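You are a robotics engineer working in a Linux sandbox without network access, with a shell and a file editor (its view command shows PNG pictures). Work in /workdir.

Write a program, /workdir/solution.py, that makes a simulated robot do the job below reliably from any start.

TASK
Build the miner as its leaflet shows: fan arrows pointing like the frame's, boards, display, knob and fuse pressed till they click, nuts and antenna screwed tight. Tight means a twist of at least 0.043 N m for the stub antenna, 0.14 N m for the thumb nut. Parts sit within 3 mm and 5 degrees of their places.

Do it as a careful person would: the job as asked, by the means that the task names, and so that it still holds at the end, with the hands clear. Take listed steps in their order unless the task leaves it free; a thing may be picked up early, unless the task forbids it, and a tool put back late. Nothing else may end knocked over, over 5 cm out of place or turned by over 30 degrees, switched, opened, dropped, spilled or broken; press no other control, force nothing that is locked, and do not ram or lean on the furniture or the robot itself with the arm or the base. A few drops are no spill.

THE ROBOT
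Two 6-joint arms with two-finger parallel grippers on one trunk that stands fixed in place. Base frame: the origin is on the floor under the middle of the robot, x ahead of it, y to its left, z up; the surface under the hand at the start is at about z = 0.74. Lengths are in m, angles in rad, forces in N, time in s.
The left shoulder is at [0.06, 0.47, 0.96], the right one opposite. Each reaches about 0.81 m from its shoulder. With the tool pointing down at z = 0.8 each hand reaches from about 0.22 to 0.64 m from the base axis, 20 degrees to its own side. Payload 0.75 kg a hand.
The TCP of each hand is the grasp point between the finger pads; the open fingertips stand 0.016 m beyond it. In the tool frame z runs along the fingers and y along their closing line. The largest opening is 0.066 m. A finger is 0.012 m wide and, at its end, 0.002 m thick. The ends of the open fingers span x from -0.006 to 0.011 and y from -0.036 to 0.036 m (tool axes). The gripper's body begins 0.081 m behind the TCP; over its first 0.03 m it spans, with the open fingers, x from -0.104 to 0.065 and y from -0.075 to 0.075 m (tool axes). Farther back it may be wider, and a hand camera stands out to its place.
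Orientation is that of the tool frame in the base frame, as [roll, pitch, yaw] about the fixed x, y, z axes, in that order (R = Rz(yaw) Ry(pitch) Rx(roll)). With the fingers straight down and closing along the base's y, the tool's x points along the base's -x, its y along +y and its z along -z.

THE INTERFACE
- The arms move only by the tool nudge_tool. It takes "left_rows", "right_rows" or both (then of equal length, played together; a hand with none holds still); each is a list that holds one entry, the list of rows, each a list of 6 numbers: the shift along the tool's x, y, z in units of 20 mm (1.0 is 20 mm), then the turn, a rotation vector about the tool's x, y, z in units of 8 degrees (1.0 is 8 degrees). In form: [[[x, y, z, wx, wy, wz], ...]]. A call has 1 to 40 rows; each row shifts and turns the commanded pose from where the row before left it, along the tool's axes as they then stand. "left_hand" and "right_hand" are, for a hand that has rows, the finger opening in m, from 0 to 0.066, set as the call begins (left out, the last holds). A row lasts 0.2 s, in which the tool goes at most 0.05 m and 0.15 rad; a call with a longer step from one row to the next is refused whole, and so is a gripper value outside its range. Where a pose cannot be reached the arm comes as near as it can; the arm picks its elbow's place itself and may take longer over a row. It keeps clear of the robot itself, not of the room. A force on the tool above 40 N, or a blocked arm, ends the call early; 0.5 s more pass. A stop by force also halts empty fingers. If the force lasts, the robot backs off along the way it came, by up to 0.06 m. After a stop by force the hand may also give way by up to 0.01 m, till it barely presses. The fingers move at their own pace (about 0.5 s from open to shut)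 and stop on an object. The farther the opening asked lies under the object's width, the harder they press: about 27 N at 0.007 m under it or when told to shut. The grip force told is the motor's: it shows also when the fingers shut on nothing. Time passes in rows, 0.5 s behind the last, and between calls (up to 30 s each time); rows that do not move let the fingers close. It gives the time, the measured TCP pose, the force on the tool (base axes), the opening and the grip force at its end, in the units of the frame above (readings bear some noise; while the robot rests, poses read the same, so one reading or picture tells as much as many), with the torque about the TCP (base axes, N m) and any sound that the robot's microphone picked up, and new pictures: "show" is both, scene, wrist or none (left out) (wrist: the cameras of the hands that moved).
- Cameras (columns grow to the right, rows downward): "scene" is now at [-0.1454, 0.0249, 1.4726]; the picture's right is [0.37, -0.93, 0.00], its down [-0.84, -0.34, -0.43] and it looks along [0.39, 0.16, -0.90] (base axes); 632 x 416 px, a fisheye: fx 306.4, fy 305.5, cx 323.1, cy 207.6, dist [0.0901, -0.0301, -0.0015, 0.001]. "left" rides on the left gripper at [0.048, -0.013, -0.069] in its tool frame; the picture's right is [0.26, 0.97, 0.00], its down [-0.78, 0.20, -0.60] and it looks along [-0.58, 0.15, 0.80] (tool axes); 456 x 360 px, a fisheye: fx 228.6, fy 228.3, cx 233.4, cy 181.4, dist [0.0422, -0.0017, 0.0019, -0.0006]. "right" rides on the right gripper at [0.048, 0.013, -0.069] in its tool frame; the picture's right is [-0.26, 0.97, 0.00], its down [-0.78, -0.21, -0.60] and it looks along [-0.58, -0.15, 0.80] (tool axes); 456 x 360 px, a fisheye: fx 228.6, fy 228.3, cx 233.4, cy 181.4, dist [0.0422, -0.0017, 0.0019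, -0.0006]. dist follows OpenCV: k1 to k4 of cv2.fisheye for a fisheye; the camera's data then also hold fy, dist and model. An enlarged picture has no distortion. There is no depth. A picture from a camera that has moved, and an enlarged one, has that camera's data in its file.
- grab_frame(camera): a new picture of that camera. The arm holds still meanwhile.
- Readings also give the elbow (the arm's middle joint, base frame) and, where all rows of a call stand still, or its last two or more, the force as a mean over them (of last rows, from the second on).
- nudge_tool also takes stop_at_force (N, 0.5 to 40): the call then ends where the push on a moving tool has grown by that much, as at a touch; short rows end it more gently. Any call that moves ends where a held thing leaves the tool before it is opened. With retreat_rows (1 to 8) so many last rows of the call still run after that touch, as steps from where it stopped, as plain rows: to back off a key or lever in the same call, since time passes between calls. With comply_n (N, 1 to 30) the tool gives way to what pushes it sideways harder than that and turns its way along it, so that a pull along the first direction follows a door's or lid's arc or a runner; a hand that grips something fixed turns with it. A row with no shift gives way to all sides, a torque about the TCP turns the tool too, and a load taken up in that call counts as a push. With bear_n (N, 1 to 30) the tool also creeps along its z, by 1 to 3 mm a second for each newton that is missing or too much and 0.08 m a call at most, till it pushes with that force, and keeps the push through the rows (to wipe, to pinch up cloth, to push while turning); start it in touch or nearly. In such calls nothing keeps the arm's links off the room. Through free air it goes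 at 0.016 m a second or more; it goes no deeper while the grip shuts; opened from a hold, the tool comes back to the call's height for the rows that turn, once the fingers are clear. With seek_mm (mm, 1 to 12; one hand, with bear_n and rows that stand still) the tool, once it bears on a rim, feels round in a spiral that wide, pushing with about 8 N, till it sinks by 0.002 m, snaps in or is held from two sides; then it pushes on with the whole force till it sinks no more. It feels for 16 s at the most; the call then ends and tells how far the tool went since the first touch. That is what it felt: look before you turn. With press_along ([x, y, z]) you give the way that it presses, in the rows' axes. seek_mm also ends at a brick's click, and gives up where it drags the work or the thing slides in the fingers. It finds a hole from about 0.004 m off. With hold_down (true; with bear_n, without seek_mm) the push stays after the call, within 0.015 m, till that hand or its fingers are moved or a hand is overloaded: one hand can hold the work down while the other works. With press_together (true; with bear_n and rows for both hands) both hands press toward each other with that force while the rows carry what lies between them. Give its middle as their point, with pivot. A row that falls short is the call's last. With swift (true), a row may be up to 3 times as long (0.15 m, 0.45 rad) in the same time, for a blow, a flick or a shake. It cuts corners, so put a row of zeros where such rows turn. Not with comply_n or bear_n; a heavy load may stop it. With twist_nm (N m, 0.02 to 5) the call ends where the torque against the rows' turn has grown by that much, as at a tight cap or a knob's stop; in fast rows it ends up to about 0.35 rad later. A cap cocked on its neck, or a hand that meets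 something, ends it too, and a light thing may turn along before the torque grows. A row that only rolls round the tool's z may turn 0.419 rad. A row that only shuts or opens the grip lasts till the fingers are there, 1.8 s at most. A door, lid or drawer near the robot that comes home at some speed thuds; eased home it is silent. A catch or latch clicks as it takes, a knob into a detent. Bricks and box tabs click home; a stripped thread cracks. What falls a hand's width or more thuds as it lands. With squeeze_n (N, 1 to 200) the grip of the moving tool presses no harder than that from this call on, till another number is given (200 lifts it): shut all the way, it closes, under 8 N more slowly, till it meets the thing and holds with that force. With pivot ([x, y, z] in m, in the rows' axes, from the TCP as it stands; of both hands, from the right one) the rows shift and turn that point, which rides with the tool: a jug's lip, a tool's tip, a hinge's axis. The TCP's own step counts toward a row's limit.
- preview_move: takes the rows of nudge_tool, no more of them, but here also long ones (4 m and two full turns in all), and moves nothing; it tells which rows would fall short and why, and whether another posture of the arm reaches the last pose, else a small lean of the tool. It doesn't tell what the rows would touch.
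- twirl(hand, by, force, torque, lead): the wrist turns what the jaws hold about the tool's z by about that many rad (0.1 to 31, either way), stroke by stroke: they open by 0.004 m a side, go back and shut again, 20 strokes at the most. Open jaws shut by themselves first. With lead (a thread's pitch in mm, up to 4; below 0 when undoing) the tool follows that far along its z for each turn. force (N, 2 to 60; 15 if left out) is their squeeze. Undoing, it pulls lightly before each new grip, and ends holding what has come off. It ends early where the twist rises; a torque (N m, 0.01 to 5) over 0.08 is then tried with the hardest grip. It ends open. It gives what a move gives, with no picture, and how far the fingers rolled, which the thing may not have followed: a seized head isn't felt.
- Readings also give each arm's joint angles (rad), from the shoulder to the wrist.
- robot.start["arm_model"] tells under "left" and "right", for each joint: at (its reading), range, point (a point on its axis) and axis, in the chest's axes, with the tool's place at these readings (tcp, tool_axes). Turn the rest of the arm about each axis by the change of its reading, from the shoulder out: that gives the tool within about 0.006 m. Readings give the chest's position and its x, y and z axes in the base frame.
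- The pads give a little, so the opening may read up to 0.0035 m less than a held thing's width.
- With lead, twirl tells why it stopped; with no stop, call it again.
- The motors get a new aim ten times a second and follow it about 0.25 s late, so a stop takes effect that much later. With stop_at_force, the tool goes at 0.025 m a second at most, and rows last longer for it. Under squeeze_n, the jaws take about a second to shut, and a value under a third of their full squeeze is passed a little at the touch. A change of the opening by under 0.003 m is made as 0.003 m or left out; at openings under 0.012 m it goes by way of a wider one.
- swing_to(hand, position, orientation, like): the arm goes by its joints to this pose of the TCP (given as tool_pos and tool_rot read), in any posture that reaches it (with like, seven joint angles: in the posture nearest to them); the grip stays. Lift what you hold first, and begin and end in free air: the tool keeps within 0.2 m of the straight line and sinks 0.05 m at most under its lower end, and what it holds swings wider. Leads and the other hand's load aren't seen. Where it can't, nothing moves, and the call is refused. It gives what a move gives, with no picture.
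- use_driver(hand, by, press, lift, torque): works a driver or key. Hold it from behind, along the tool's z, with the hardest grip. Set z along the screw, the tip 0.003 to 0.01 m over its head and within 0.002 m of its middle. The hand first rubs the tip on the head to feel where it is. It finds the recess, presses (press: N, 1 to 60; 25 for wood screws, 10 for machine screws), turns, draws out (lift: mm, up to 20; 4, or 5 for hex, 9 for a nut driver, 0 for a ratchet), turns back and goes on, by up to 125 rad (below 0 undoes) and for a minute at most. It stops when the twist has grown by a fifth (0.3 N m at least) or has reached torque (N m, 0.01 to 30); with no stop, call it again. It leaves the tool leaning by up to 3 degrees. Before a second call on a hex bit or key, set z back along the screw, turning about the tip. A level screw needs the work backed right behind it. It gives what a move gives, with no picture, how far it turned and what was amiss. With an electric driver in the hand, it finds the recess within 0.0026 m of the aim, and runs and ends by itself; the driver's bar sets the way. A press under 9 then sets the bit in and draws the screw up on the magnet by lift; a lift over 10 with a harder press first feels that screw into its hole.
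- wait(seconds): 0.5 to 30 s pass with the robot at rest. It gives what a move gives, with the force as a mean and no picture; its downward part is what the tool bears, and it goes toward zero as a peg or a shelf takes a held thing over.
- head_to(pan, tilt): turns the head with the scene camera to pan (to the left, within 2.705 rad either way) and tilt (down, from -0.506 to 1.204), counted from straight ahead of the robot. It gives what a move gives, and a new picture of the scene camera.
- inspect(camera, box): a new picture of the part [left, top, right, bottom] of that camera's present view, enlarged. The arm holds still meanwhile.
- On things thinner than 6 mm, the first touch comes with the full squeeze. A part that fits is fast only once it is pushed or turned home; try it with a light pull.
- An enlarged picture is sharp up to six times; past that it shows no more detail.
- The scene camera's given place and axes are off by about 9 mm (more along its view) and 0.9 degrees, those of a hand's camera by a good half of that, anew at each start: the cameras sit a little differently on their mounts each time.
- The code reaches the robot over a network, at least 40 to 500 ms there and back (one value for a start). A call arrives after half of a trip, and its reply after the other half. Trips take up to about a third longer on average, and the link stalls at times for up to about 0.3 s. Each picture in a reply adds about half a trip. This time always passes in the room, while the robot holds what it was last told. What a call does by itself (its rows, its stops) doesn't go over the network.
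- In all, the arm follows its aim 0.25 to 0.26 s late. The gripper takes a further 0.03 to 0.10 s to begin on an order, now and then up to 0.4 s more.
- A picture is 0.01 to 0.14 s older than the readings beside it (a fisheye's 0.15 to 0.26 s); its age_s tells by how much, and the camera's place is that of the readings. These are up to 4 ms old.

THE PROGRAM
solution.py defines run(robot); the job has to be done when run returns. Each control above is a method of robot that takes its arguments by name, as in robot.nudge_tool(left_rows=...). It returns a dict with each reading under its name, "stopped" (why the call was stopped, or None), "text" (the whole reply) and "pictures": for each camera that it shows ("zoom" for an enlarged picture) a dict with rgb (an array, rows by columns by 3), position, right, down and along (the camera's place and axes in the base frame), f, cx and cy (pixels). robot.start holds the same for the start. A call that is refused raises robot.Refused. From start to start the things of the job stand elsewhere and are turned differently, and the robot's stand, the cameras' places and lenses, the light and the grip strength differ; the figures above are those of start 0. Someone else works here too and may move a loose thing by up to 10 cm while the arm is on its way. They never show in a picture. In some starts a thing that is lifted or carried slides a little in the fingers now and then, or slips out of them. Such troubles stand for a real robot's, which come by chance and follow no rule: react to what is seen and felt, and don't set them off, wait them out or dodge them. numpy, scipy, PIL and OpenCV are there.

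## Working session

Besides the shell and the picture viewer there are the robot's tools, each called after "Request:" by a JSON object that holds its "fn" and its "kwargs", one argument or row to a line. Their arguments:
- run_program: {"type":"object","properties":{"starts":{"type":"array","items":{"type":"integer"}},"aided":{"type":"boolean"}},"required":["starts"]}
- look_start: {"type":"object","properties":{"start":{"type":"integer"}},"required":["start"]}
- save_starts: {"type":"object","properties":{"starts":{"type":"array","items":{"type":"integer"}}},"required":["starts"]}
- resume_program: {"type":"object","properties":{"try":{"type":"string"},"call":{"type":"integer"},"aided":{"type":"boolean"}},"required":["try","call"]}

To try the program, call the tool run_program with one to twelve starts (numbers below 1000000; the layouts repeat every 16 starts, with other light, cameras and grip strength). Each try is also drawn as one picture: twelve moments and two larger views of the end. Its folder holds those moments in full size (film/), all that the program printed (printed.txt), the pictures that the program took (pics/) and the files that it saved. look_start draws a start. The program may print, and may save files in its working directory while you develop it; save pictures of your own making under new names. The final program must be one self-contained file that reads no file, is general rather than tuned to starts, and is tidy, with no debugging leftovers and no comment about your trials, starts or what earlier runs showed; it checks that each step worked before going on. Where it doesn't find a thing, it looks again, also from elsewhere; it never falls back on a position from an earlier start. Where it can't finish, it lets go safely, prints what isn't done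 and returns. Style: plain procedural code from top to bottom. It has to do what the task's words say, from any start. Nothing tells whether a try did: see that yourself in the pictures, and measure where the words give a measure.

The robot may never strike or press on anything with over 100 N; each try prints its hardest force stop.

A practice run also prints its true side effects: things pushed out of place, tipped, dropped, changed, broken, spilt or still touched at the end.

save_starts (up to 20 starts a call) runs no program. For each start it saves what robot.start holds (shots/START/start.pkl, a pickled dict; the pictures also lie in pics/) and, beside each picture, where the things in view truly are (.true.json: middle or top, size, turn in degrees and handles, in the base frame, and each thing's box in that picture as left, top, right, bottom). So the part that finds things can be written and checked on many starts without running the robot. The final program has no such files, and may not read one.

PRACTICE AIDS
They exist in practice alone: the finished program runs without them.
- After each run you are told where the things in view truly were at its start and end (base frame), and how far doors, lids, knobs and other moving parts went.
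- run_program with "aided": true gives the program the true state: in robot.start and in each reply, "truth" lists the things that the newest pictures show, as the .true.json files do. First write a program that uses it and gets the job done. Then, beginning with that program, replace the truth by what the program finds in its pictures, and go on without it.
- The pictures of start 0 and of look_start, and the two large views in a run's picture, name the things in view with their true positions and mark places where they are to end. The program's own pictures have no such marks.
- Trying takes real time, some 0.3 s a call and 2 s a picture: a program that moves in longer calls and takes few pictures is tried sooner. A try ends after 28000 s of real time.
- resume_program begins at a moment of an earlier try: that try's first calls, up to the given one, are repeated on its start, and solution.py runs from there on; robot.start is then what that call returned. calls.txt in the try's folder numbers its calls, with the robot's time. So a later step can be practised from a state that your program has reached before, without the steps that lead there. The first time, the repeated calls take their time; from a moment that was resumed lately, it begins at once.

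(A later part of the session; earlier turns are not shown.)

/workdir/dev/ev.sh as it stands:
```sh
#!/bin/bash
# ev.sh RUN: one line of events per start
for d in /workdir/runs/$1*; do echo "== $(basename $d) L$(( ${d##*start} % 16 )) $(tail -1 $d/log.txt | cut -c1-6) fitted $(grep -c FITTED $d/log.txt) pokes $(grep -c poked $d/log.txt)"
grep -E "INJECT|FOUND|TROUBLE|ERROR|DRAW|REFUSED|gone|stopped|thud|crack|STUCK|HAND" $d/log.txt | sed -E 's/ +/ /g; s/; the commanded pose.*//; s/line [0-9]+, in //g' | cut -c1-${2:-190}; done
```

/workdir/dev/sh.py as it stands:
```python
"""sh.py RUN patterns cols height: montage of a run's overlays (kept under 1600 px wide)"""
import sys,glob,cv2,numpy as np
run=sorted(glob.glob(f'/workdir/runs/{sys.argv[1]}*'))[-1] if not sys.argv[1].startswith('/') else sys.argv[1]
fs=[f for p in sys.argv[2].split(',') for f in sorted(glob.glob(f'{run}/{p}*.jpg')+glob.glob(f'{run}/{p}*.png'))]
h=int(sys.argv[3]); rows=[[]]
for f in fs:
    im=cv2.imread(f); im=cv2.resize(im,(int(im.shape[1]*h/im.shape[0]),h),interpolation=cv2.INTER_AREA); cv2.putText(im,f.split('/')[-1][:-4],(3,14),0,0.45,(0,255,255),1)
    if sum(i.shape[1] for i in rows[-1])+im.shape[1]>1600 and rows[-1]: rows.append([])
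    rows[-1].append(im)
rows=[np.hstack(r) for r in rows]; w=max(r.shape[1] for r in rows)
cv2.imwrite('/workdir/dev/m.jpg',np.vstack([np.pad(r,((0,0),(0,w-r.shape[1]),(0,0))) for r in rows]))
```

Request:
{"fn": "run_program", "kwargs": {
  "starts": [162,163,164,165,166,167]
}}

```text
start 162: the program ran to its end; ended at 2071 s after 1086 calls; force stops 0; side effects: none; picture: runs/103_start162/film.png
truly, at the start (base frame, m): miner frame middle [0.406, -0.043, 0.786], turned -93.0 degrees; case fan middle [0.476, 0.355, 0.77], turned -148.0 degrees; case fan middle [0.592, 0.243, 0.77], turned 85.0 degrees; fan guard middle [0.377, 0.18, 0.78], turned -77.0 degrees; fan guard middle [0.404, 0.187, 0.78], turned -77.0 degrees; copper bus bar middle [0.293, -0.101, 0.744], turned 2.0 degrees; copper bus bar middle [0.305, -0.517, 0.744], turned -58.0 degrees; side panel middle [0.432, 0.193, 0.784], turned -77.0 degrees; side panel middle [0.459, 0.199, 0.784], turned -77.0 degrees; top deck middle [0.536, -0.345, 0.761], turned 19.0 degrees; hash board middle [0.223, 0.143, 0.78], turned -77.0 degrees; hash board middle [0.258, 0.151, 0.78], turned -77.0 degrees; hash board middle [0.293, 0.159, 0.78], turned -77.0 degrees; thumb nut middle [0.387, -0.235, 0.746], turned 87.0 degrees; thumb nut middle [0.494, 0.003, 0.746], turned -164.0 degrees; control board middle [0.362, -0.254, 0.757], turned -178.0 degrees
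truly, at the end (base frame, m): miner frame middle [0.297, 0.025, 0.786], turned 13.0 degrees; case fan middle [0.362, 0.04, 0.784], turned 13.0 degrees; case fan middle [0.232, 0.01, 0.784], turned 13.0 degrees; fan guard middle [0.376, 0.043, 0.789], turned 103.0 degrees; fan guard middle [0.218, 0.006, 0.789], turned 103.0 degrees; copper bus bar middle [0.268, 0.017, 0.819], turned -167.0 degrees; side panel middle [0.288, 0.063, 0.785], turned 13.0 degrees; side panel middle [0.306, -0.014, 0.785], turned 13.0 degrees; top deck middle [0.298, 0.025, 0.838], turned 13.0 degrees; hash board middle [0.298, 0.021, 0.786], turned 13.0 degrees; hash board middle [0.293, 0.043, 0.786], turned 13.0 degrees; hash board middle [0.303, 0.0, 0.786], turned 13.0 degrees; thumb nut middle [0.238, -0.028, 0.833], turned 76.0 degrees; thumb nut middle [0.357, 0.078, 0.833], turned 80.0 degrees; control board middle [0.295, 0.008, 0.842], turned 13.0 degrees; display module middle [0.285, 0.006, 0.843], turned 12.0 degrees
The miner is built.

start 163: the program ran to its end; ended at 2400 s after 1289 calls; force stops 0; side effects: none; picture: runs/103_start163/film.png
truly, at the start (base frame, m): miner frame middle [0.426, 0.095, 0.786], turned 28.0 degrees; case fan middle [0.433, 0.546, 0.77], turned -71.0 degrees; case fan middle [0.563, 0.434, 0.77], turned -16.0 degrees; fan guard middle [0.434, 0.285, 0.78], turned -79.0 degrees; fan guard middle [0.462, 0.29, 0.78], turned -79.0 degrees; copper bus bar middle [0.567, -0.178, 0.744], turned -53.0 degrees; side panel middle [0.489, 0.295, 0.784], turned -79.0 degrees; side panel middle [0.517, 0.301, 0.784], turned -79.0 degrees; top deck middle [0.372, -0.371, 0.763], turned -168.0 degrees; hash board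 middle [0.202, 0.307, 0.78], turned -96.0 degrees; hash board middle [0.238, 0.303, 0.78], turned -96.0 degrees; hash board middle [0.274, 0.3, 0.78], turned -96.0 degrees; thumb nut middle [0.492, -0.023, 0.746], turned -169.0 degrees; control board middle [0.437, -0.131, 0.75], turned -67.0 degrees; display module middle [0.63, -0.198, 0.744], turned 19.0 degrees; speed knob middle [0.34, -0.043, 0.747], turned -88.0 degrees
truly, at the end (base frame, m): miner frame middle [0.312, 0.045, 0.786], turned 16.0 degrees; case fan middle [0.248, 0.026, 0.784], turned 16.0 degrees; case fan middle [0.376, 0.063, 0.784], turned 16.0 degrees; fan guard middle [0.389, 0.068, 0.789], turned 106.0 degrees; fan guard middle [0.234, 0.022, 0.789], turned 106.0 degrees; side panel middle [0.301, 0.083, 0.785], turned 16.0 degrees; side panel middle [0.322, 0.007, 0.785], turned 16.0 degrees; top deck middle [0.312, 0.045, 0.838], turned 16.0 degrees; hash board middle [0.319, 0.02, 0.786], turned 16.0 degrees; hash board middle [0.306, 0.063, 0.786], turned 16.0 degrees; hash board middle [0.313, 0.041, 0.786], turned 16.0 degrees; thumb nut middle [0.368, 0.101, 0.833], turned -57.0 degrees; thumb nut middle [0.255, -0.011, 0.833], turned -13.0 degrees; control board middle [0.31, 0.028, 0.842], turned 16.0 degrees; display module middle [0.3, 0.025, 0.842], turned 16.0 degrees; fuse middle [0.374, 0.04, 0.839], turned -164.0 degrees
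The miner is built.

start 164: the program ran to its end; ended at 2027 s after 1124 calls; force stops 0; side effects: none; picture: runs/103_start164/film.png
truly, at the start (base frame, m): miner frame middle [0.545, 0.097, 0.786], turned -88.0 degrees; case fan middle [0.404, 0.469, 0.77], turned -7.0 degrees; case fan middle [0.563, 0.462, 0.77], turned -144.0 degrees; fan guard middle [0.504, 0.294, 0.78], turned -101.0 degrees; fan guard middle [0.532, 0.289, 0.78], turned -101.0 degrees; copper bus bar middle [0.447, 0.128, 0.744], turned 145.0 degrees; copper bus bar middle [0.37, -0.043, 0.744], turned 14.0 degrees; side panel middle [0.559, 0.283, 0.784], turned -101.0 degrees; side panel middle [0.587, 0.278, 0.784], turned -101.0 degrees; top deck middle [0.536, -0.123, 0.766], turned 44.0 degrees; hash board middle [0.296, 0.268, 0.78], turned -112.0 degrees; hash board middle [0.329, 0.254, 0.78], turned -112.0 degrees; hash board middle [0.363, 0.241, 0.78], turned -112.0 degrees; thumb nut middle [0.627, -0.337, 0.746], turned 89.0 degrees; thumb nut middle [0.309, 0.109, 0.746], turned 22.0 degrees; control board middle [0.458, -0.272, 0.751], turned 72.0 degrees
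truly, at the end (base frame, m): miner frame middle [0.261, 0.064, 0.786], turned 88.0 degrees; case fan middle [0.263, 0.13, 0.784], turned 88.0 degrees; case fan middle [0.26, -0.003, 0.784], turned 88.0 degrees; fan guard middle [0.263, 0.144, 0.789], turned 178.0 degrees; fan guard middle [0.259, -0.017, 0.789], turned 178.0 degrees; copper bus bar middle [0.261, 0.034, 0.819], turned -92.0 degrees; copper bus bar middle [0.262, 0.093, 0.819], turned -92.0 degrees; side panel middle [0.222, 0.065, 0.785], turned 88.0 degrees; side panel middle [0.301, 0.062, 0.785], turned 88.0 degrees; top deck middle [0.262, 0.064, 0.838], turned 88.0 degrees; hash board middle [0.265, 0.064, 0.786], turned 88.0 degrees; hash board middle [0.243, 0.064, 0.786], turned 88.0 degrees; hash board middle [0.287, 0.063, 0.786], turned 89.0 degrees; thumb nut middle [0.297, -0.007, 0.833], turned 18.0 degrees; thumb nut middle [0.225, 0.135, 0.833], turned -130.0 degrees; control board middle [0.277, 0.058, 0.842], turned 88.0 degrees
The miner is built.

start 165: the program ran to its end; ended at 2307 s after 1321 calls; force stops 0; side effects: none; picture: runs/103_start165/film.png
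truly, at the start (base frame, m): miner frame middle [0.491, -0.066, 0.786], turned -83.0 degrees; case fan middle [0.326, 0.345, 0.77], turned 48.0 degrees; case fan middle [0.672, 0.205, 0.77], turned 98.0 degrees; fan guard middle [0.486, 0.195, 0.78], turned -92.0 degrees; fan guard middle [0.514, 0.194, 0.78], turned -92.0 degrees; copper bus bar middle [0.727, -0.369, 0.744], turned -134.0 degrees; copper bus bar middle [0.612, -0.078, 0.744], turned 17.0 degrees; side panel middle [0.542, 0.193, 0.784], turned -92.0 degrees; side panel middle [0.57, 0.192, 0.784], turned -92.0 degrees; top deck middle [0.486, -0.228, 0.763], turned 7.0 degrees; hash board middle [0.312, 0.201, 0.78], turned -120.0 degrees; hash board middle [0.343, 0.183, 0.78], turned -120.0 degrees; hash board middle [0.374, 0.165, 0.78], turned -120.0 degrees; thumb nut middle [0.601, 0.014, 0.746], turned -155.0 degrees; control board middle [0.255, -0.426, 0.758], turned 151.0 degrees; display module middle [0.482, -0.468, 0.744], turned 27.0 degrees
truly, at the end (base frame, m): miner frame middle [0.274, -0.003, 0.786], turned 75.0 degrees; case fan middle [0.291, 0.061, 0.784], turned 75.0 degrees; case fan middle [0.256, -0.068, 0.784], turned 75.0 degrees; fan guard middle [0.294, 0.075, 0.789], turned 165.0 degrees; fan guard middle [0.252, -0.081, 0.789], turned -15.0 degrees; copper bus bar middle [0.282, 0.026, 0.819], turned -105.0 degrees; copper bus bar middle [0.266, -0.032, 0.819], turned -105.0 degrees; side panel middle [0.236, 0.007, 0.785], turned 75.0 degrees; side panel middle [0.312, -0.014, 0.785], turned -105.0 degrees; top deck middle [0.273, -0.003, 0.838], turned 75.0 degrees; hash board middle [0.277, -0.004, 0.786], turned 75.0 degrees; hash board middle [0.256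, 0.002, 0.786], turned 75.0 degrees; hash board middle [0.298, -0.01, 0.786], turned 75.0 degrees; thumb nut middle [0.255, 0.074, 0.833], turned -90.0 degrees; thumb nut middle [0.292, -0.081, 0.833], turned -65.0 degrees; control board middle [0.287, -0.013, 0.842], turned 74.0 degrees
The miner is built.

start 166: the program ran to its end; ended at 2580 s after 877 calls; force stops 0; side effects: none; picture: runs/103_start166/film.png
truly, at the start (base frame, m): miner frame middle [0.421, 0.119, 0.786], turned 52.0 degrees; case fan middle [0.361, 0.546, 0.77], turned -33.0 degrees; case fan middle [0.28, 0.375, 0.77], turned 102.0 degrees; fan guard middle [0.418, 0.367, 0.78], turned -88.0 degrees; fan guard middle [0.446, 0.368, 0.78], turned -88.0 degrees; copper bus bar middle [0.282, 0.074, 0.744], turned -117.0 degrees; copper bus bar middle [0.535, -0.236, 0.744], turned -162.0 degrees; side panel middle [0.473, 0.369, 0.784], turned -88.0 degrees; side panel middle [0.501, 0.37, 0.784], turned -88.0 degrees; top deck middle [0.391, -0.12, 0.766], turned 87.0 degrees; hash board middle [0.212, 0.229, 0.78], turned -96.0 degrees; hash board middle [0.247, 0.225, 0.78], turned -96.0 degrees; hash board middle [0.283, 0.222, 0.78], turned -96.0 degrees; thumb nut middle [0.384, -0.339, 0.746], turned -147.0 degrees; thumb nut middle [0.497, -0.343, 0.746], turned 92.0 degrees; control board middle [0.553, -0.304, 0.748], turned 71.0 degrees
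truly, at the end (base frame, m): miner frame middle [0.254, 0.008, 0.786], turned 91.0 degrees; case fan middle [0.255, -0.058, 0.784], turned 91.0 degrees; case fan middle [0.253, 0.074, 0.784], turned 91.0 degrees; fan guard middle [0.253, 0.088, 0.789], turned -179.0 degrees; fan guard middle [0.255, -0.073, 0.789], turned 1.0 degrees; copper bus bar middle [0.321, 0.45, 0.744], turned -119.0 degrees; copper bus bar middle [0.535, -0.236, 0.744], turned -162.0 degrees; side panel middle [0.466, 0.369, 0.784], turned -87.0 degrees; side panel middle [0.494, 0.371, 0.784], turned -87.0 degrees; top deck middle [0.348, -0.448, 0.754], turned 0.0 degrees; hash board middle [0.236, 0.008, 0.786], turned 91.0 degrees; hash board middle [0.196, 0.2, 0.761], turned -36.0 degrees; hash board middle [0.258, 0.008, 0.786], turned 91.0 degrees; thumb nut middle [0.384, -0.339, 0.746], turned -147.0 degrees; control board middle [0.553, -0.304, 0.748], turned 71.0 degrees; display module middle [0.44, -0.338, 0.744], turned 177.0 degrees
Stopped: a hash board is not to be found
Not fitted: hash board (1), bus bar (2), side panel (2), deck (1), thumb nut (2), control board (1), display (1), knob (1), antenna (1), fuse (1)

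start 167: the program ran to its end; ended at 2422 s after 1143 calls; force stops 0; side effects: none; picture: runs/103_start167/film.png
truly, at the start (base frame, m): miner frame middle [0.509, 0.061, 0.786], turned -78.0 degrees; case fan middle [0.316, 0.42, 0.77], turned -42.0 degrees; case fan middle [0.406, 0.506, 0.77], turned 30.0 degrees; fan guard middle [0.446, 0.311, 0.78], turned -104.0 degrees; fan guard middle [0.473, 0.305, 0.78], turned -104.0 degrees; copper bus bar middle [0.414, 0.018, 0.744], turned 1.0 degrees; copper bus bar middle [0.403, -0.427, 0.744], turned -75.0 degrees; side panel middle [0.5, 0.298, 0.784], turned -104.0 degrees; side panel middle [0.527, 0.291, 0.784], turned -104.0 degrees; top deck middle [0.483, -0.195, 0.766], turned -98.0 degrees; hash board middle [0.253, 0.207, 0.78], turned -87.0 degrees; hash board middle [0.289, 0.209, 0.78], turned -87.0 degrees; hash board middle [0.325, 0.211, 0.78], turned -87.0 degrees; thumb nut middle [0.532, -0.389, 0.746], turned -6.0 degrees; thumb nut middle [0.353, 0.115, 0.746], turned 177.0 degrees; control board middle [0.368, 0.043, 0.748], turned 101.0 degrees
truly, at the end (base frame, m): miner frame middle [0.271, -0.001, 0.786], turned 72.0 degrees; case fan middle [0.293, 0.062, 0.784], turned 72.0 degrees; case fan middle [0.251, -0.065, 0.784], turned 72.0 degrees; fan guard middle [0.297, 0.075, 0.789], turned 162.0 degrees; fan guard middle [0.246, -0.078, 0.789], turned -18.0 degrees; copper bus bar middle [0.262, -0.03, 0.819], turned -108.0 degrees; side panel middle [0.234, 0.011, 0.785], turned 72.0 degrees; side panel middle [0.309, -0.014, 0.785], turned -108.0 degrees; top deck middle [0.271, -0.002, 0.838], turned 72.0 degrees; hash board middle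 [0.275, -0.002, 0.786], turned 72.0 degrees; hash board middle [0.254, 0.005, 0.786], turned 72.0 degrees; hash board middle [0.296, -0.009, 0.786], turned 71.0 degrees; thumb nut middle [0.286, -0.08, 0.833], turned -70.0 degrees; thumb nut middle [0.257, 0.077, 0.833], turned 3.0 degrees; control board middle [0.285, -0.012, 0.842], turned 72.0 degrees; display module middle [0.282, -0.022, 0.842], turned 72.0 degrees
The miner is built.
```

```bash
cd /workdir; dev/ev.sh 103 150 | grep -v "call \|HAND at" | head -70; grep -n "TROUBLE" runs/103_start166/log.txt | head -3
```

```text
== 103_start162 L2 [1283] fitted 19 pokes 19
== 103_start163 L3 [1507] fitted 19 pokes 23
[ 167] DRAW board rack [21.86 0. 0. ] [84. 85.18 84. 86.76 85.58]
== 103_start164 L4 [1290] fitted 19 pokes 20
== 103_start165 L5 [1476] fitted 19 pokes 19
[ 309] TROUBLE something is in the way of the left hand
[ 334] TROUBLE a straight move leaves the arm's reach
== 103_start166 L6 [1870] fitted 6 pokes 11
[ 170] DRAW board rack [8.78 0. 0. ] [70.39 68.79 66.77 66.79 64.39]
[ 505] TROUBLE the hash board has slipped from the left hand
[ 561] FOUND hash board [214. 204. 760.] up [ 0.3 0.95 -0.11] snapped False False 0.79
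[ 578] TROUBLE the fingers missed the hash board
[ 788] TROUBLE a hash board is not to be found
[ 947] TROUBLE a hash board is not to be found
[1081] TROUBLE a hash board is not to be found
[1240] TROUBLE a hash board is not to be found
[1364] TROUBLE a hash board is not to be found
[1437] FOUND hash board [199. 200. 777.] up [-0.19 0.97 -0.11] snapped False False 0.3
[1450] TROUBLE the hash board is not where it was
[1600] TROUBLE a hash board is not to be found
[1636] FOUND hash board [199. 199. 761.] up [0.07 1. 0.05] snapped False False 0.49
[1648] TROUBLE the fingers missed the hash board
[1707] FOUND hash board [198. 200. 778.] up [-0.24 0.96 -0.12] snapped False False 0.26
[1717] TROUBLE the hash board is not where it was
[1870] TROUBLE a hash board is not to be found
[1870] STUCK a hash board is not to be found
== 103_start167 L7 [1467] fitted 19 pokes 20
379:[ 505] TROUBLE the hash board has slipped from the left hand
404:[ 578] TROUBLE the fingers missed the hash board
591:[ 788] TROUBLE a hash board is not to be found
```

```bash
cd /workdir; sed -n 362,420p runs/103_start166/log.txt | cut -c1-210; ls runs/103_start166 | grep -v "^cp_" | sed -n '1,400p' | awk 'NR>115 && NR<175' | tr '\n' ' '; ls runs/103_start166/cp*| tr '\n' ' '
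```

```text
[ 486]   lower 31.7 -> 9.1 [-0.18 -0.4   9.12  0.08 -0.23 -0.16] [ 0.1  0.4 -0.1]
[ 487]   lower 9.1 -> 1.2 [-0.23 -0.23  1.21  0.08 -0.24 -0.13] [0.2 1.  5.7]
[ 488]   press 10 [ 0.1  0.1 -0.1 -0.  -0.   0. ] [-0.1 -0.3 15.4] False
[ 489]   call 415 nudge_tool None heard: snap
[ 489]   press 16 [ 0.51  0.3  -1.   -0.   -0.    0.01] [ 0.6  2.2 20.9] True
[ 493]     locate 0 [ 0.57 -0.12  0.69 -0.06 -0.44  0.13] r:0.63/493/w0.9 s:0.66/600/w1.0 l:0.54/600/w1.0
[ 493]     locate 1 [ 0.09 -0.12  0.11 -0.04  0.02  0.01] r:0.61/414/w1.0 s:0.55/468/w1.0 l:0.58/468/w1.0
[ 493]   FITTED hash board [-0.01 -0.49  0.45 -0.4   0.03  0.12] 0.66
[ 493] checkpoint 0421_hashboard call 421
[ 493] PLAN fit_part hash board left {'grasp': np.int64(0)} cost 0.0 [0.26 0.22] []
[ 499]     locate 0 [-0.    0.03 -0.51  0.04  0.15 -0.13] l:0.66/600/w1.0
[ 500]     locate 0 [-0.03  0.02 -0.1   0.01  0.04 -0.  ] l:0.66/600/w1.0
[ 501]     arrive 0 -0.3 0.6
[ 501]     descend 0 -0.5 0.7 0
[ 502]   gripped hash board 0.8 of 1.7 32.5 [ 0.19 -0.65  0.47 -0.15 -0.15 -0.41]
[ 505]   HAND at [('left', array([0.26, 0.24, 0.85]), 0.8, 'hash board', array([0.26, 0.22, 0.74]))]
[ 505]   call 432 nudge_tool stopped in row 14 (left hand): the held thing left the tool; the commanded pose is now the measured one heard: thud
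[ 505] TROUBLE the hash board has slipped from the left hand
[ 505] checkpoint 0432_trouble call 432
[ 513]   group board rack [-0.55 -0.91  0.12  0.08 -0.04 -0.59] 0.5879668862477687
[ 513]   group panel rack [-2.76 -0.63  0.6  -0.15 -0.41  0.67] 0.6611720225514763
[ 514]   group frame [-0.14 -0.22  0.05 -0.1   0.05 -0.05] 0.6743242696865078
[ 514]   survey lacking ['deck cradle'] scenery 3 strange 0 blind 60
[ 535]   watch [0.07 0.38 0.92] 0.19999999999979995 2.639457079131219
[ 556]    rival hash board [195. 196. 798.] 139 [0.14 0.47 0.   0.1 ] False
[ 557]    rival hash board [189. 192. 810.] 139 [0.14 0.46 0.   0.09] False
[ 558]    rival hash board [214. 204. 760.] 96 [0.32 0.71 0.48 0.61] False
[ 559]    rival hash board [227. 216. 764.] 79 [0.09 0.37 0.19 0.38] False
[ 559]    rival hash board [216. 227. 781.] 3 [0.   0.11 0.   0.11] True
[ 560]    rival hash board [252. 224. 781.] 3 [0.   0.09 0.   0.07] True
[ 560]    rival hash board [288. 218. 781.] 3 [0.   0.22 0.   0.18] True
[ 561]    rival hash board [264.   7. 786.] 10 [0.   0.25 0.02 0.6 ] False
[ 561]   FOUND hash board [214. 204. 760.] up [ 0.3   0.95 -0.11] snapped False False 0.79
[ 567]   pinches hash board Counter({np.float64(37.6): 1})
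[ 568] PLAN hand_over hash board left {'grasp': np.int64(264), 'next_grasp': np.int64(1), 'room': np.float64(0.02928389454256252)} cost 15.9 [0.24 0.23] [array([0.35, 0.15, 0.9 ])]
[ 574]     locate 0 [ 0.21  0.08 -0.06  0.37  0.78 -0.18] l:0.54/600/w1.0
[ 574]     locate 0 [-0.   -0.   -0.03 -0.03  0.05 -0.  ] l:0.54/600/w1.0
[ 575]     arrive 0 -0.7 1.3
[ 575]     arrive 1 0.0 0.3
[ 576]     descend 0 1.5 2.7 2
[ 576]     descend 1 -0.0 0.1 2
[ 577]   gripped hash board 0.0 of 37.6 25.5 [ 0.01  0.14 -0.01  0.04 -0.18 -0.05]
[ 578] TROUBLE the fingers missed the hash board
[ 578] checkpoint 0459_trouble call 459
[ 586]   group board rack [-6.19 -5.74  0.05  0.04 -0.01 -2.54] 0.618846427008227
[ 586]   group panel rack [-2.78 -0.66  0.63 -0.17 -0.41  0.65] 0.6597759423884177
[ 586]   group frame [-0.09 -0.17  0.07 -0.05  0.02 -0.03] 0.6751636471496906
[ 587]   survey lacking ['deck cradle'] scenery 3 strange 0 blind 60
[ 604]   watch [-0.05  0.58  0.81] 0.19999999999979992 2.986347769050271
[ 628]    rival hash board [210. 224. 781.] 3 [0.   0.11 0.   0.1 ] True
[ 628]    rival hash board [245. 218. 781.] 3 [0.   0.1  0.   0.07] True
[ 628]    rival hash board [283. 208. 781.] 3 [0.   0.22 0.   0.13] False
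[ 629]    rival hash board [265.   7. 787.] 10 [0.   0.87 0.01 0.55] False
[ 629]   watch [-0.14  0.75  0.65] 0.19999999999979984 2.3415812395757962
[ 648]    rival hash board [210. 223. 781.] 3 [0.   0.1  0.01 0.24] True
[ 648]    rival hash board [245. 219. 780.] 3 [0.   0.11 0.   0.1 ] True
[ 649]    rival hash board [283. 208. 781.] 3 [0.   0.21 0.   0.22] False
[ 649]    rival hash board [266.   7. 784.] 12 [0.   0.16 0.   0.54] False
[ 649]   watch [-0.21  0.71  0.67] 0.19999999999979987 2.1459269607884313
o064_c246.jpg o065_c253.jpg o066_c253.jpg o067_c256.jpg o068_c256.jpg o069_c265.jpg o070_c265.jpg o071_c268.jpg o072_c268.jpg o073_c277.jpg o074_c280.jpg o075_c280.jpg o076_c291.jpg o077_c296.jpg o078_c296.jpg o079_c306.jpg o080_c306.jpg o081_c315.jpg o082_c315.jpg o083_c317.jpg o084_c317.jpg o085_c333.jpg o086_c341.jpg o087_c349.jpg o088_c352.jpg o089_c352.jpg o090_c365.jpg o091_c373.jpg o092_c383.jpg o093_c387.jpg o094_c387.jpg o095_c401.jpg o096_c411.jpg o097_c421.jpg o098_c425.jpg o099_c425.jpg o100_survey.jpg o101_fallen.jpg o102_c448.jpg o103_c448.jpg o104_survey.jpg o105_fallen.jpg o106_fallen.jpg o107_fallen.jpg o108_fallen.jpg o109_fallen.jpg o110_fallen.jpg o111_survey.jpg o112_survey.jpg o113_survey.jpg o114_survey.jpg o115_survey.jpg o116_survey.jpg o117_survey.jpg o118_survey.jpg o119_survey.jpg o120_survey.jpg o121_survey.jpg o122_c505.jpg runs/103_start166/cp_0079_ready.pkl runs/103_start166/cp_0147_frame.pkl runs/103_start166/cp_0160_hover.pkl runs/103_start166/cp_0179_fan.pkl runs/103_start166/cp_0194_hover.pkl runs/103_start166/cp_0213_fan.pkl runs/103_start166/cp_0227_hover.pkl runs/103_start166/cp_0315_fanguard.pkl runs/103_start166/cp_0330_hover.pkl runs/103_start166/cp_0349_fanguard.pkl runs/103_start166/cp_0362_hover.pkl runs/103_start166/cp_0383_hashboard.pkl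 runs/103_start166/cp_0398_hover.pkl runs/103_start166/cp_0421_hashboard.pkl runs/103_start166/cp_0432_trouble.pkl runs/103_start166/cp_0459_trouble.pkl runs/103_start166/cp_0518_hashboard.pkl runs/103_start166/cp_0550_trouble.pkl runs/103_start166/cp_0594_trouble.pkl runs/103_start166/cp_0638_trouble.pkl runs/103_start166/cp_0682_trouble.pkl runs/103_start166/cp_0726_trouble.pkl runs/103_start166/cp_0744_trouble.pkl runs/103_start166/cp_0790_trouble.pkl runs/103_start166/cp_0813_trouble.pkl runs/103_start166/cp_0830_trouble.pkl runs/103_start166/cp_0875_trouble.pkl 
```

```bash
cd /workdir; python3 dev/sh.py 103_start166 'o099*,o101*,o102*,o103*,o105*,o106*,o107*,o122*' 380
```

```text
(no output)
```

View /workdir/dev/m.jpg

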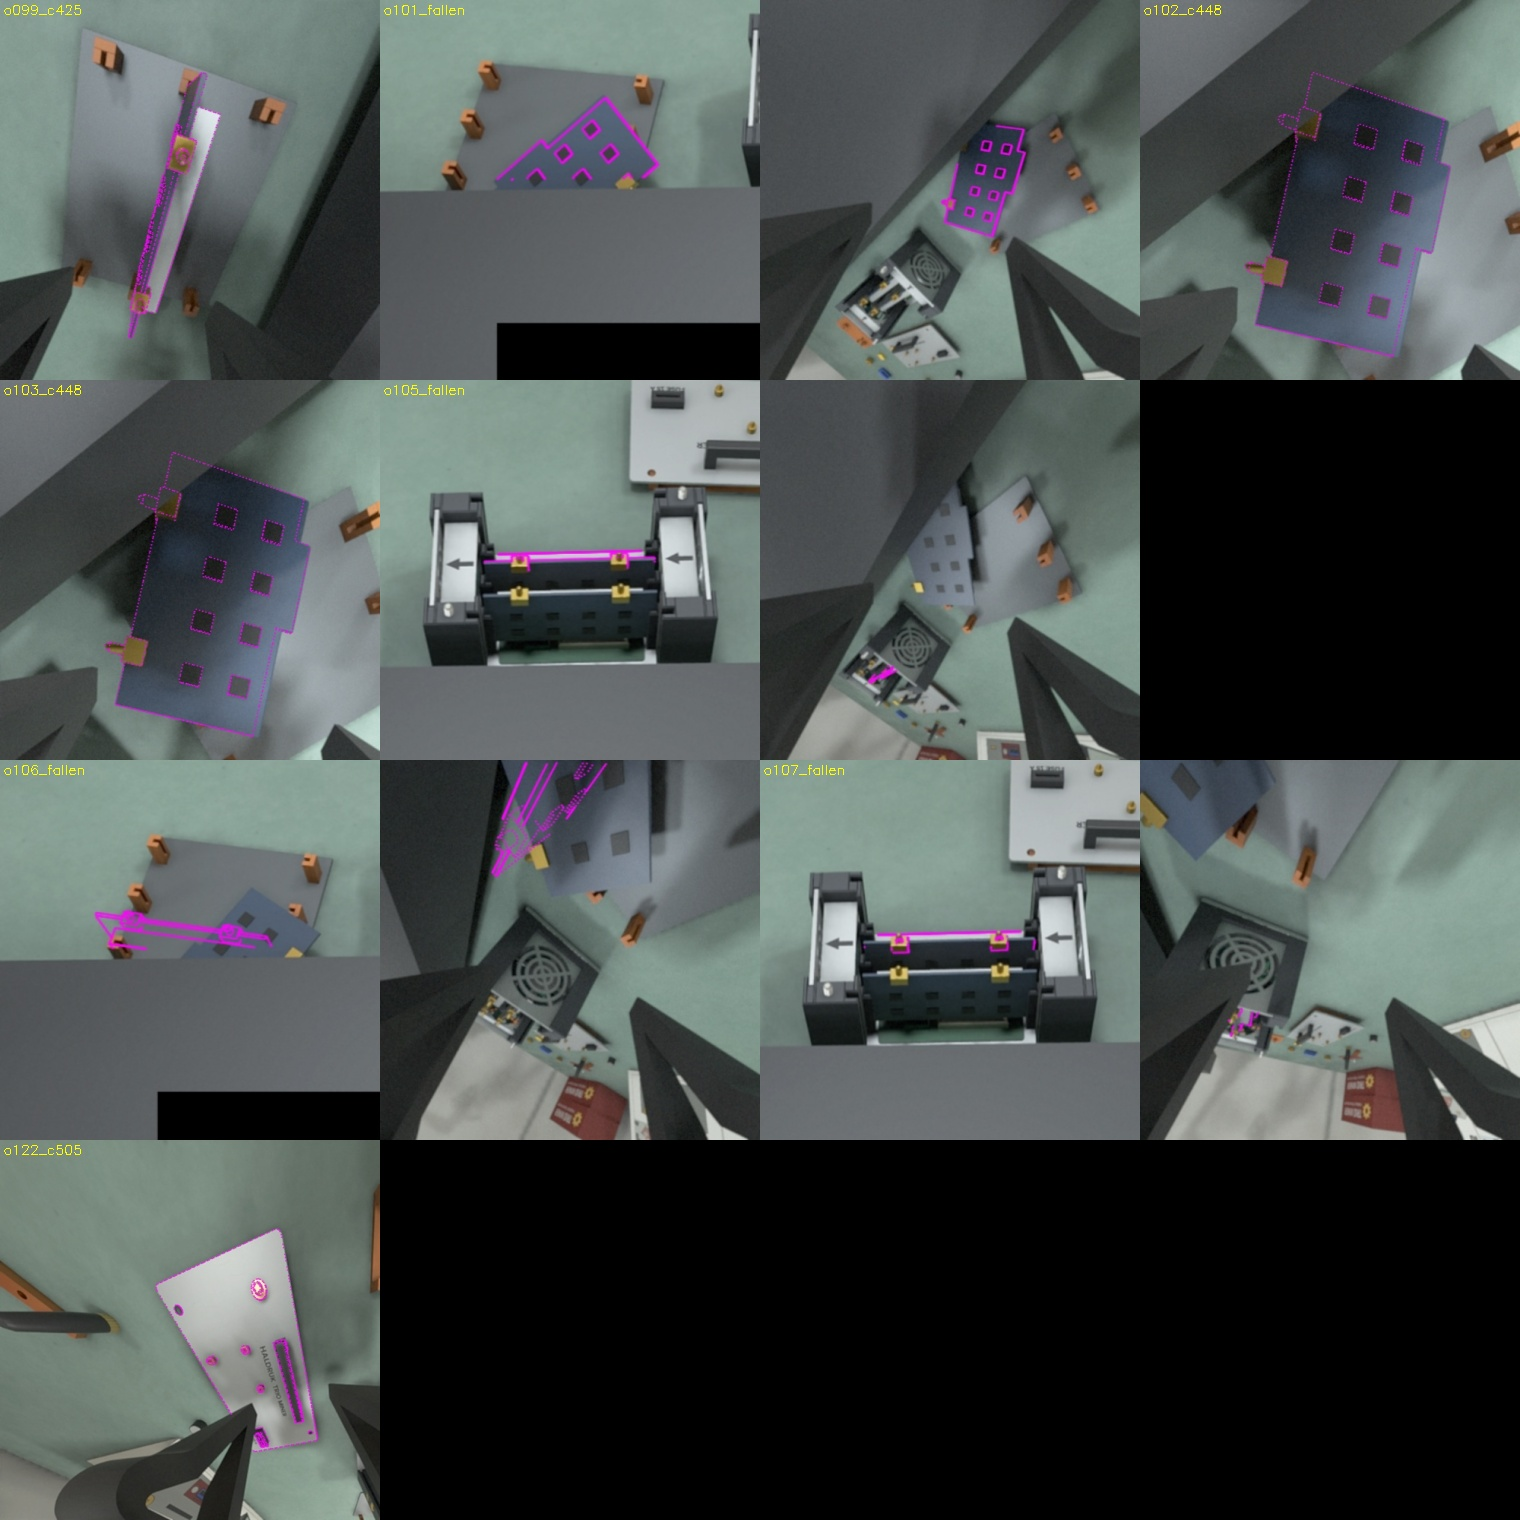

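```bash
cd /workdir
for d in runs/{064,068,069,071,074,091,094,096,097,103}_start*; do n=$(grep -c "has slipped" $d/log.txt 2>/dev/null); f=$(grep -c "FITTED" $d/log.txt 2>/dev/null); echo -n "${d#runs/}:$f "; done; echo; grep -h -B7 "TROUBLE.*has slipped" runs/{064,068,069,071,074,091,094,096,097,103}_start*/log.txt 2>/dev/null | grep "gripped\|HAND at\|slipped" | cut -c1-170; grep -n "^PANEL\|^GUARD\|def hash_board\|def board_model\|def guard" -A7 src/30_models.py | cut -c1-150 | head -50; sed -n 36,62p src/52_kinds.py
```

```text
064_start40:7 064_start44:13 064_start46:11 064_start47:6 068_start57:0 068_start59:18 068_start60:0 068_start61:19 068_start62:0 068_start63:18 068_start64:0 068_start65:0 068_start66:0 068_start67:0 068_start69:0 068_start71:0 069_start80:13 069_start81:19 069_start82:4 069_start83:19 069_start85:19 069_start87:4 071_start103:19 071_start104:19 071_start105:8 071_start106:19 071_start96:18 071_start98:13 074_start112:19 074_start114:19 074_start121:19 074_start123:19 074_start124:18 074_start126:13 091_start128:18 091_start129:13 091_start131:19 091_start133:19 091_start140:19 091_start142:19 094_start144:19 094_start145:19 094_start146:19 094_start147:19 094_start148:19 094_start149:8 096_start150:19 096_start151:19 096_start152:19 096_start153:19 096_start154:19 096_start155:19 097_start156:18 097_start157:19 097_start158:19 097_start159:19 097_start160:19 097_start161:19 103_start162:19 103_start163:19 103_start164:19 103_start165:19 103_start166:6 103_start167:19 
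[1134]   gripped frame 7.2 of 7.6 25.3 [-0.6   0.54 -0.27 -0.12  0.03  0.29]
[1140]   HAND at [('left', array([0.27, 0.56, 1.1 ]), 66.0, None, None), ('right', array([ 0.29, -0.02,  0.79]), 7.2, 'frame', array([ 0.41, -0.05,  0.74]))]
[1140] TROUBLE the frame has slipped from the right hand
[1167]   gripped frame 7.2 of 7.6 25.8 [-0.02 -0.01 -0.17  0.3  -0.11 -0.13]
[1169]   HAND at [('left', array([0.28, 0.56, 1.1 ]), 66.0, None, None), ('right', array([ 0.31, -0.03,  0.79]), 7.2, 'frame', array([ 0.32, -0.03,  0.74]))]
[1169] TROUBLE the frame has slipped from the right hand
[1895]   HAND at [('left', array([0.27, 0.56, 1.1 ]), 0.0, None, None), ('right', array([0.37, 0.01, 0.85]), 19.0, 'thumb nut', array([ 0.48, -0.12,  0.74]))]
[1895] TROUBLE the thumb nut has slipped from the right hand
[ 615]   HAND at [('left', array([0.28, 0.56, 1.1 ]), 1.3, 'fan guard', array([0.41, 0.18, 0.75]))]
[ 615] TROUBLE the fan guard has slipped from the left hand
[ 263]   gripped frame 7.0 of 7.6 26.2 [-0.87 -0.39  0.37  0.25 -0.11 -0.08]
[ 266]   HAND at [('left', array([0.42, 0.1 , 0.79]), 7.0, 'frame', array([0.42, 0.09, 0.74]))]
[ 266] TROUBLE the frame has slipped from the left hand
[ 516]   gripped hash board 0.8 of 1.7 32.8 [ 0.28 -0.49 -0.07 -0.18 -0.02 -0.2 ]
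[ 516]   HAND at [('left', array([0.33, 0.23, 0.81]), 0.8, 'hash board', array([0.33, 0.22, 0.74]))]
[ 516] TROUBLE the hash board has slipped from the left hand
[ 632]   gripped bus bar 10.9 of 12 28.6 [-0.72 -0.4  -0.63  0.06 -0.26 -0.08]
[ 635]   HAND at [('left', array([0.27, 0.56, 1.1 ]), 65.7, None, None), ('right', array([ 0.37, -0.05,  0.79]), 10.9, 'bus bar', array([ 0.38, -0.04,  0.74]))]
[ 635] TROUBLE the bus bar has slipped from the right hand
[1430]   HAND at [('left', array([0.27, 0.56, 1.1 ]), 65.6, None, None), ('right', array([ 0.28, -0.56,  1.09]), 18.2, 'thumb nut', array([ 0.35, -0.03,  0.83]))]
[1430] TROUBLE the thumb nut has slipped from the right hand
[1043]   gripped thumb nut 18.5 of 19.8 32.9 [-0.61 -0.3  -0.19 -0.18 -0.06 -0.23]
[1044]   HAND at [('left', array([0.4 , 0.03, 0.76]), 18.5, 'thumb nut', array([0.4 , 0.03, 0.74]))]
[1044] TROUBLE the thumb nut has slipped from the left hand
[ 369]   gripped fan 18.7 of 20 32.0 [-0.51  0.9  -0.4   0.    0.32  0.04]
[ 371]   HAND at [('left', array([0.66, 0.2 , 0.83]), 18.7, 'fan', array([0.67, 0.21, 0.74]))]
[ 371] TROUBLE the fan has slipped from the left hand
[ 699]   gripped bus bar 11.0 of 12 31.9 [-1.03 -0.17  0.29 -0.22 -0.18 -0.17]
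[ 701]   HAND at [('left', array([0.27, 0.55, 1.1 ]), 66.1, None, None), ('right', array([ 0.47, -0.09,  0.79]), 11.0, 'bus bar', array([ 0.47, -0.09,  0.74]))]
[ 701] TROUBLE the bus bar has slipped from the right hand
[1494]   gripped fuse 17.9 of 18.7 33.5 [-1.04  0.38 -0.4  -0.12 -0.13  0.01]
[1496]   HAND at [('left', array([0.27, 0.56, 1.1 ]), 66.1, None, None), ('right', array([ 0.36, -0.07,  0.79]), 17.9, 'fuse', array([ 0.36, -0.06,  0.74]))]
[1496] TROUBLE the fuse has slipped from the right hand
[ 254]   gripped frame 7.0 of 7.6 33.5 [-0.74 -0.29 -0.25 -0.2   0.22  0.12]
[ 257]   HAND at [('left', array([0.27, 0.56, 1.1 ]), 65.9, None, None), ('right', array([ 0.41, -0.05,  0.79]), 7.0, 'frame', array([ 0.41, -0.05,  0.74]))]
[ 257] TROUBLE the frame has slipped from the right hand
[ 502]   gripped hash board 0.8 of 1.7 32.5 [ 0.19 -0.65  0.47 -0.15 -0.15 -0.41]
[ 505]   HAND at [('left', array([0.26, 0.24, 0.85]), 0.8, 'hash board', array([0.26, 0.22, 0.74]))]
[ 505] TROUBLE the hash board has slipped from the left hand
69:GUARD = model([box(SILVER, -32.5, 32.5, -1.25, 1.25, 0, 69)])
70-GRILLE = model(GUARD.solids + [spot((MAT, SILVER)[n % 2], 0, 31.3, s * (1.25 + 0.02 * n), radius, "xzy")
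71-                               for s in BOTH for n, radius in enumerate((27.7, 23, 20, 16.3, 13, 9.5))])
72:PANEL = model([box(GLASS, -60, 60, -1.5, 1.5, 0, 76.9, clear=True), box(TEAL, -52, 52, -1.6, 1.6, 70, 77)])
73-
74-
75:def board_model():
76-    solids = [box(NAVY, -51.5, 51.5, -0.85, 0.85, 7, 63.4), box(NAVY, -33, 5, -0.85, 0.85, 0, 7),
77-              box(SILVER, -44.25, 44.25, -10.9, -0.85, 10, 47.6)]
78-    for a in BOTH:
79-        solids += [box(GOLD, a * 25, a * 35, -3.5, 3.5, 56.6, 64.3),
80-                   lathe(GOLD, a * 30, 0, [(64.3, 1.9), (70.1, 1.9), (72, 0.75)])]
81-        solids += [box(DARK, a * x - 4, a * x + 4, 0.85, 1.8, z - 4, z + 4) for x in (11, 33) for z in (17.1, 37.4)]
82-    return model(solids)
--
135:PANEL_RACK = rack_model(68, 58, 24, [(-42, 33.4, 1.6), (-14, 33.4, 1.6), (14, 60.9, 1.8), (42, 60.9, 1.8)])
136-BOARD_RACK = rack_model(59.4, 52, 28, [(y, 52.3, 1.2) for y in (-36, 0, 36)])
137-HOLDER = model([box(ORANGE, -30, 30, -50, 50, 0, 3)] + fuse_socket(ORANGE, 0, 30, 3, 12)
138-               + display_socket(ORANGE, ORANGE, 0, -34, 3, 11.3, ((-12, 13), (12, 13))))
139-
140-
141-def cradle_model(length, width):
142-    walls = [box(ORANGE, a * (length - 6), a * length, -width, width, 0, 12) for a in BOTH]

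ALONG_X, ALONG_Y = (90, -90), (0, 180)
FUSE_FLAT, DISPLAY_AT_REST, BAR_OVER = on_side(12.5, 2.5), on_side(0, -2.1, 21.3), on_side(0, 8, 180)
FAN_ROLLS = [at(z=30, R=rx(a * DEG)) @ at(z=-30) for a in (0, 90, -90, 180)]
KINDS = {k.name: k for k in (
    kind("frame", FRAME, grasps(7.6, 0, 0, 9, ALONG_Y, LEANS[:5])),
    kind("fan", FAN, grasps(20, 0, 0, 45, ALONG_X), 1, "frame", [at(a * 66.55, 0, 14) for a in BOTH], 70,
         ((0, -30, 0), (0, 30, 0)), drop=1, falls=(on_end(30, 10), on_end(-30, 10, 90), *FAN_ROLLS[1:]),
         blocks=[("x", -10, 10, -28, 28, 0, 60), ("y", -10, 10, -30, 30, 3, 57), ("z", -10, 10, -27, 27, 0, 60)]),
    kind("fan guard", GUARD, grasps(2.5, 0, 0, 59, (0,), LEANS[:7]), 2, "frame",
         [at(a * 80.7, 0, 14, rz(90 * DEG)) for a in BOTH], 70, ((-32, 0, 0), (32, 0, 0)), drop=4, rests=(), looks=GRILLE,
         falls=(on_side(34.5, 1.25),), blocks=[("xy", -32.5, 32.5, -1.25, 1.25, 0, 69)]),
    kind("hash board", BOARD, grasps(1.7, -11, 0, 51, ALONG_Y, LEANS[:5]), 1, "frame",
         [at(0, y, 10.5) for y in (0, 22, -22)], 36.4, ((-51, 0, 7), (51, 0, 7)), rests=(), push=34, looks=FINNED_BOARD,
         falls=(on_side(35.2, 10.9), on_side(-35.2, 1.9, -88)),
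         blocks=[("yz", -51.5, 51.5, -0.85, 0.85, 7, 63.4), ("y", -44, 44, -10.9, 1.4, 10, 47.6),
                 ("z", -44, 44, -10.9, -0.85, 10, 47.6)]),
    kind("bus bar", BAR, grasps(12, 0, 0, 1.5, (0,)) + grasps(60, 0, 0, 1.5, (90,), fine=False), 2, "frame",
         [at(a * 30, 0, 74.8, rz(90 * DEG)) for a in BOTH], 7.7, ((-22, 0, 0), (22, 0, 0)),
         falls=(on_side(4, 6),), blocks=[("xyz", -30, 30, -6, 6, 0, 8)]),
    kind("side panel", PANEL, grasps(3.2, 0, 0, 63, (0,), LEANS[:9]), 2, "frame", [at(0, a * 39.5, 6.2) for a in BOTH], 77.8,
         ((-60, 0, 0), (60, 0, 0)), drop=2, rests=(), blocks=[("y", -60, 60, -1.6, 1.6, 0, 77)]),
    kind("deck", DECK, grasps(7.6, 0, 30, 14, ALONG_Y), 1, "frame", [at(0, 0, 84)], 8.4, ((-70, -38, 0), (70, 38, 0)),
         blocks=[("y", -33.8, 33.8, 26.2, 33.8, 20, 27.9), ("z", -85, 85, -45, 45, 0, 2)]),
    kind("thumb nut", NUT, grasps(19.8, 0, 0, 5.5, (0,), ahead=1.5), 18, "deck", [at(a * 70, a * 38, 2) for a in BOTH], 6.4,
         twist=0.14, run=36, falls=(on_end(8, 9.9), on_side(0, 13, 180)),
         blocks=[("y", -0.5, 0.5, -9.9, 9.9, 4, 13), ("z", -4, 4, -4, 4, 0, 13)]),
```

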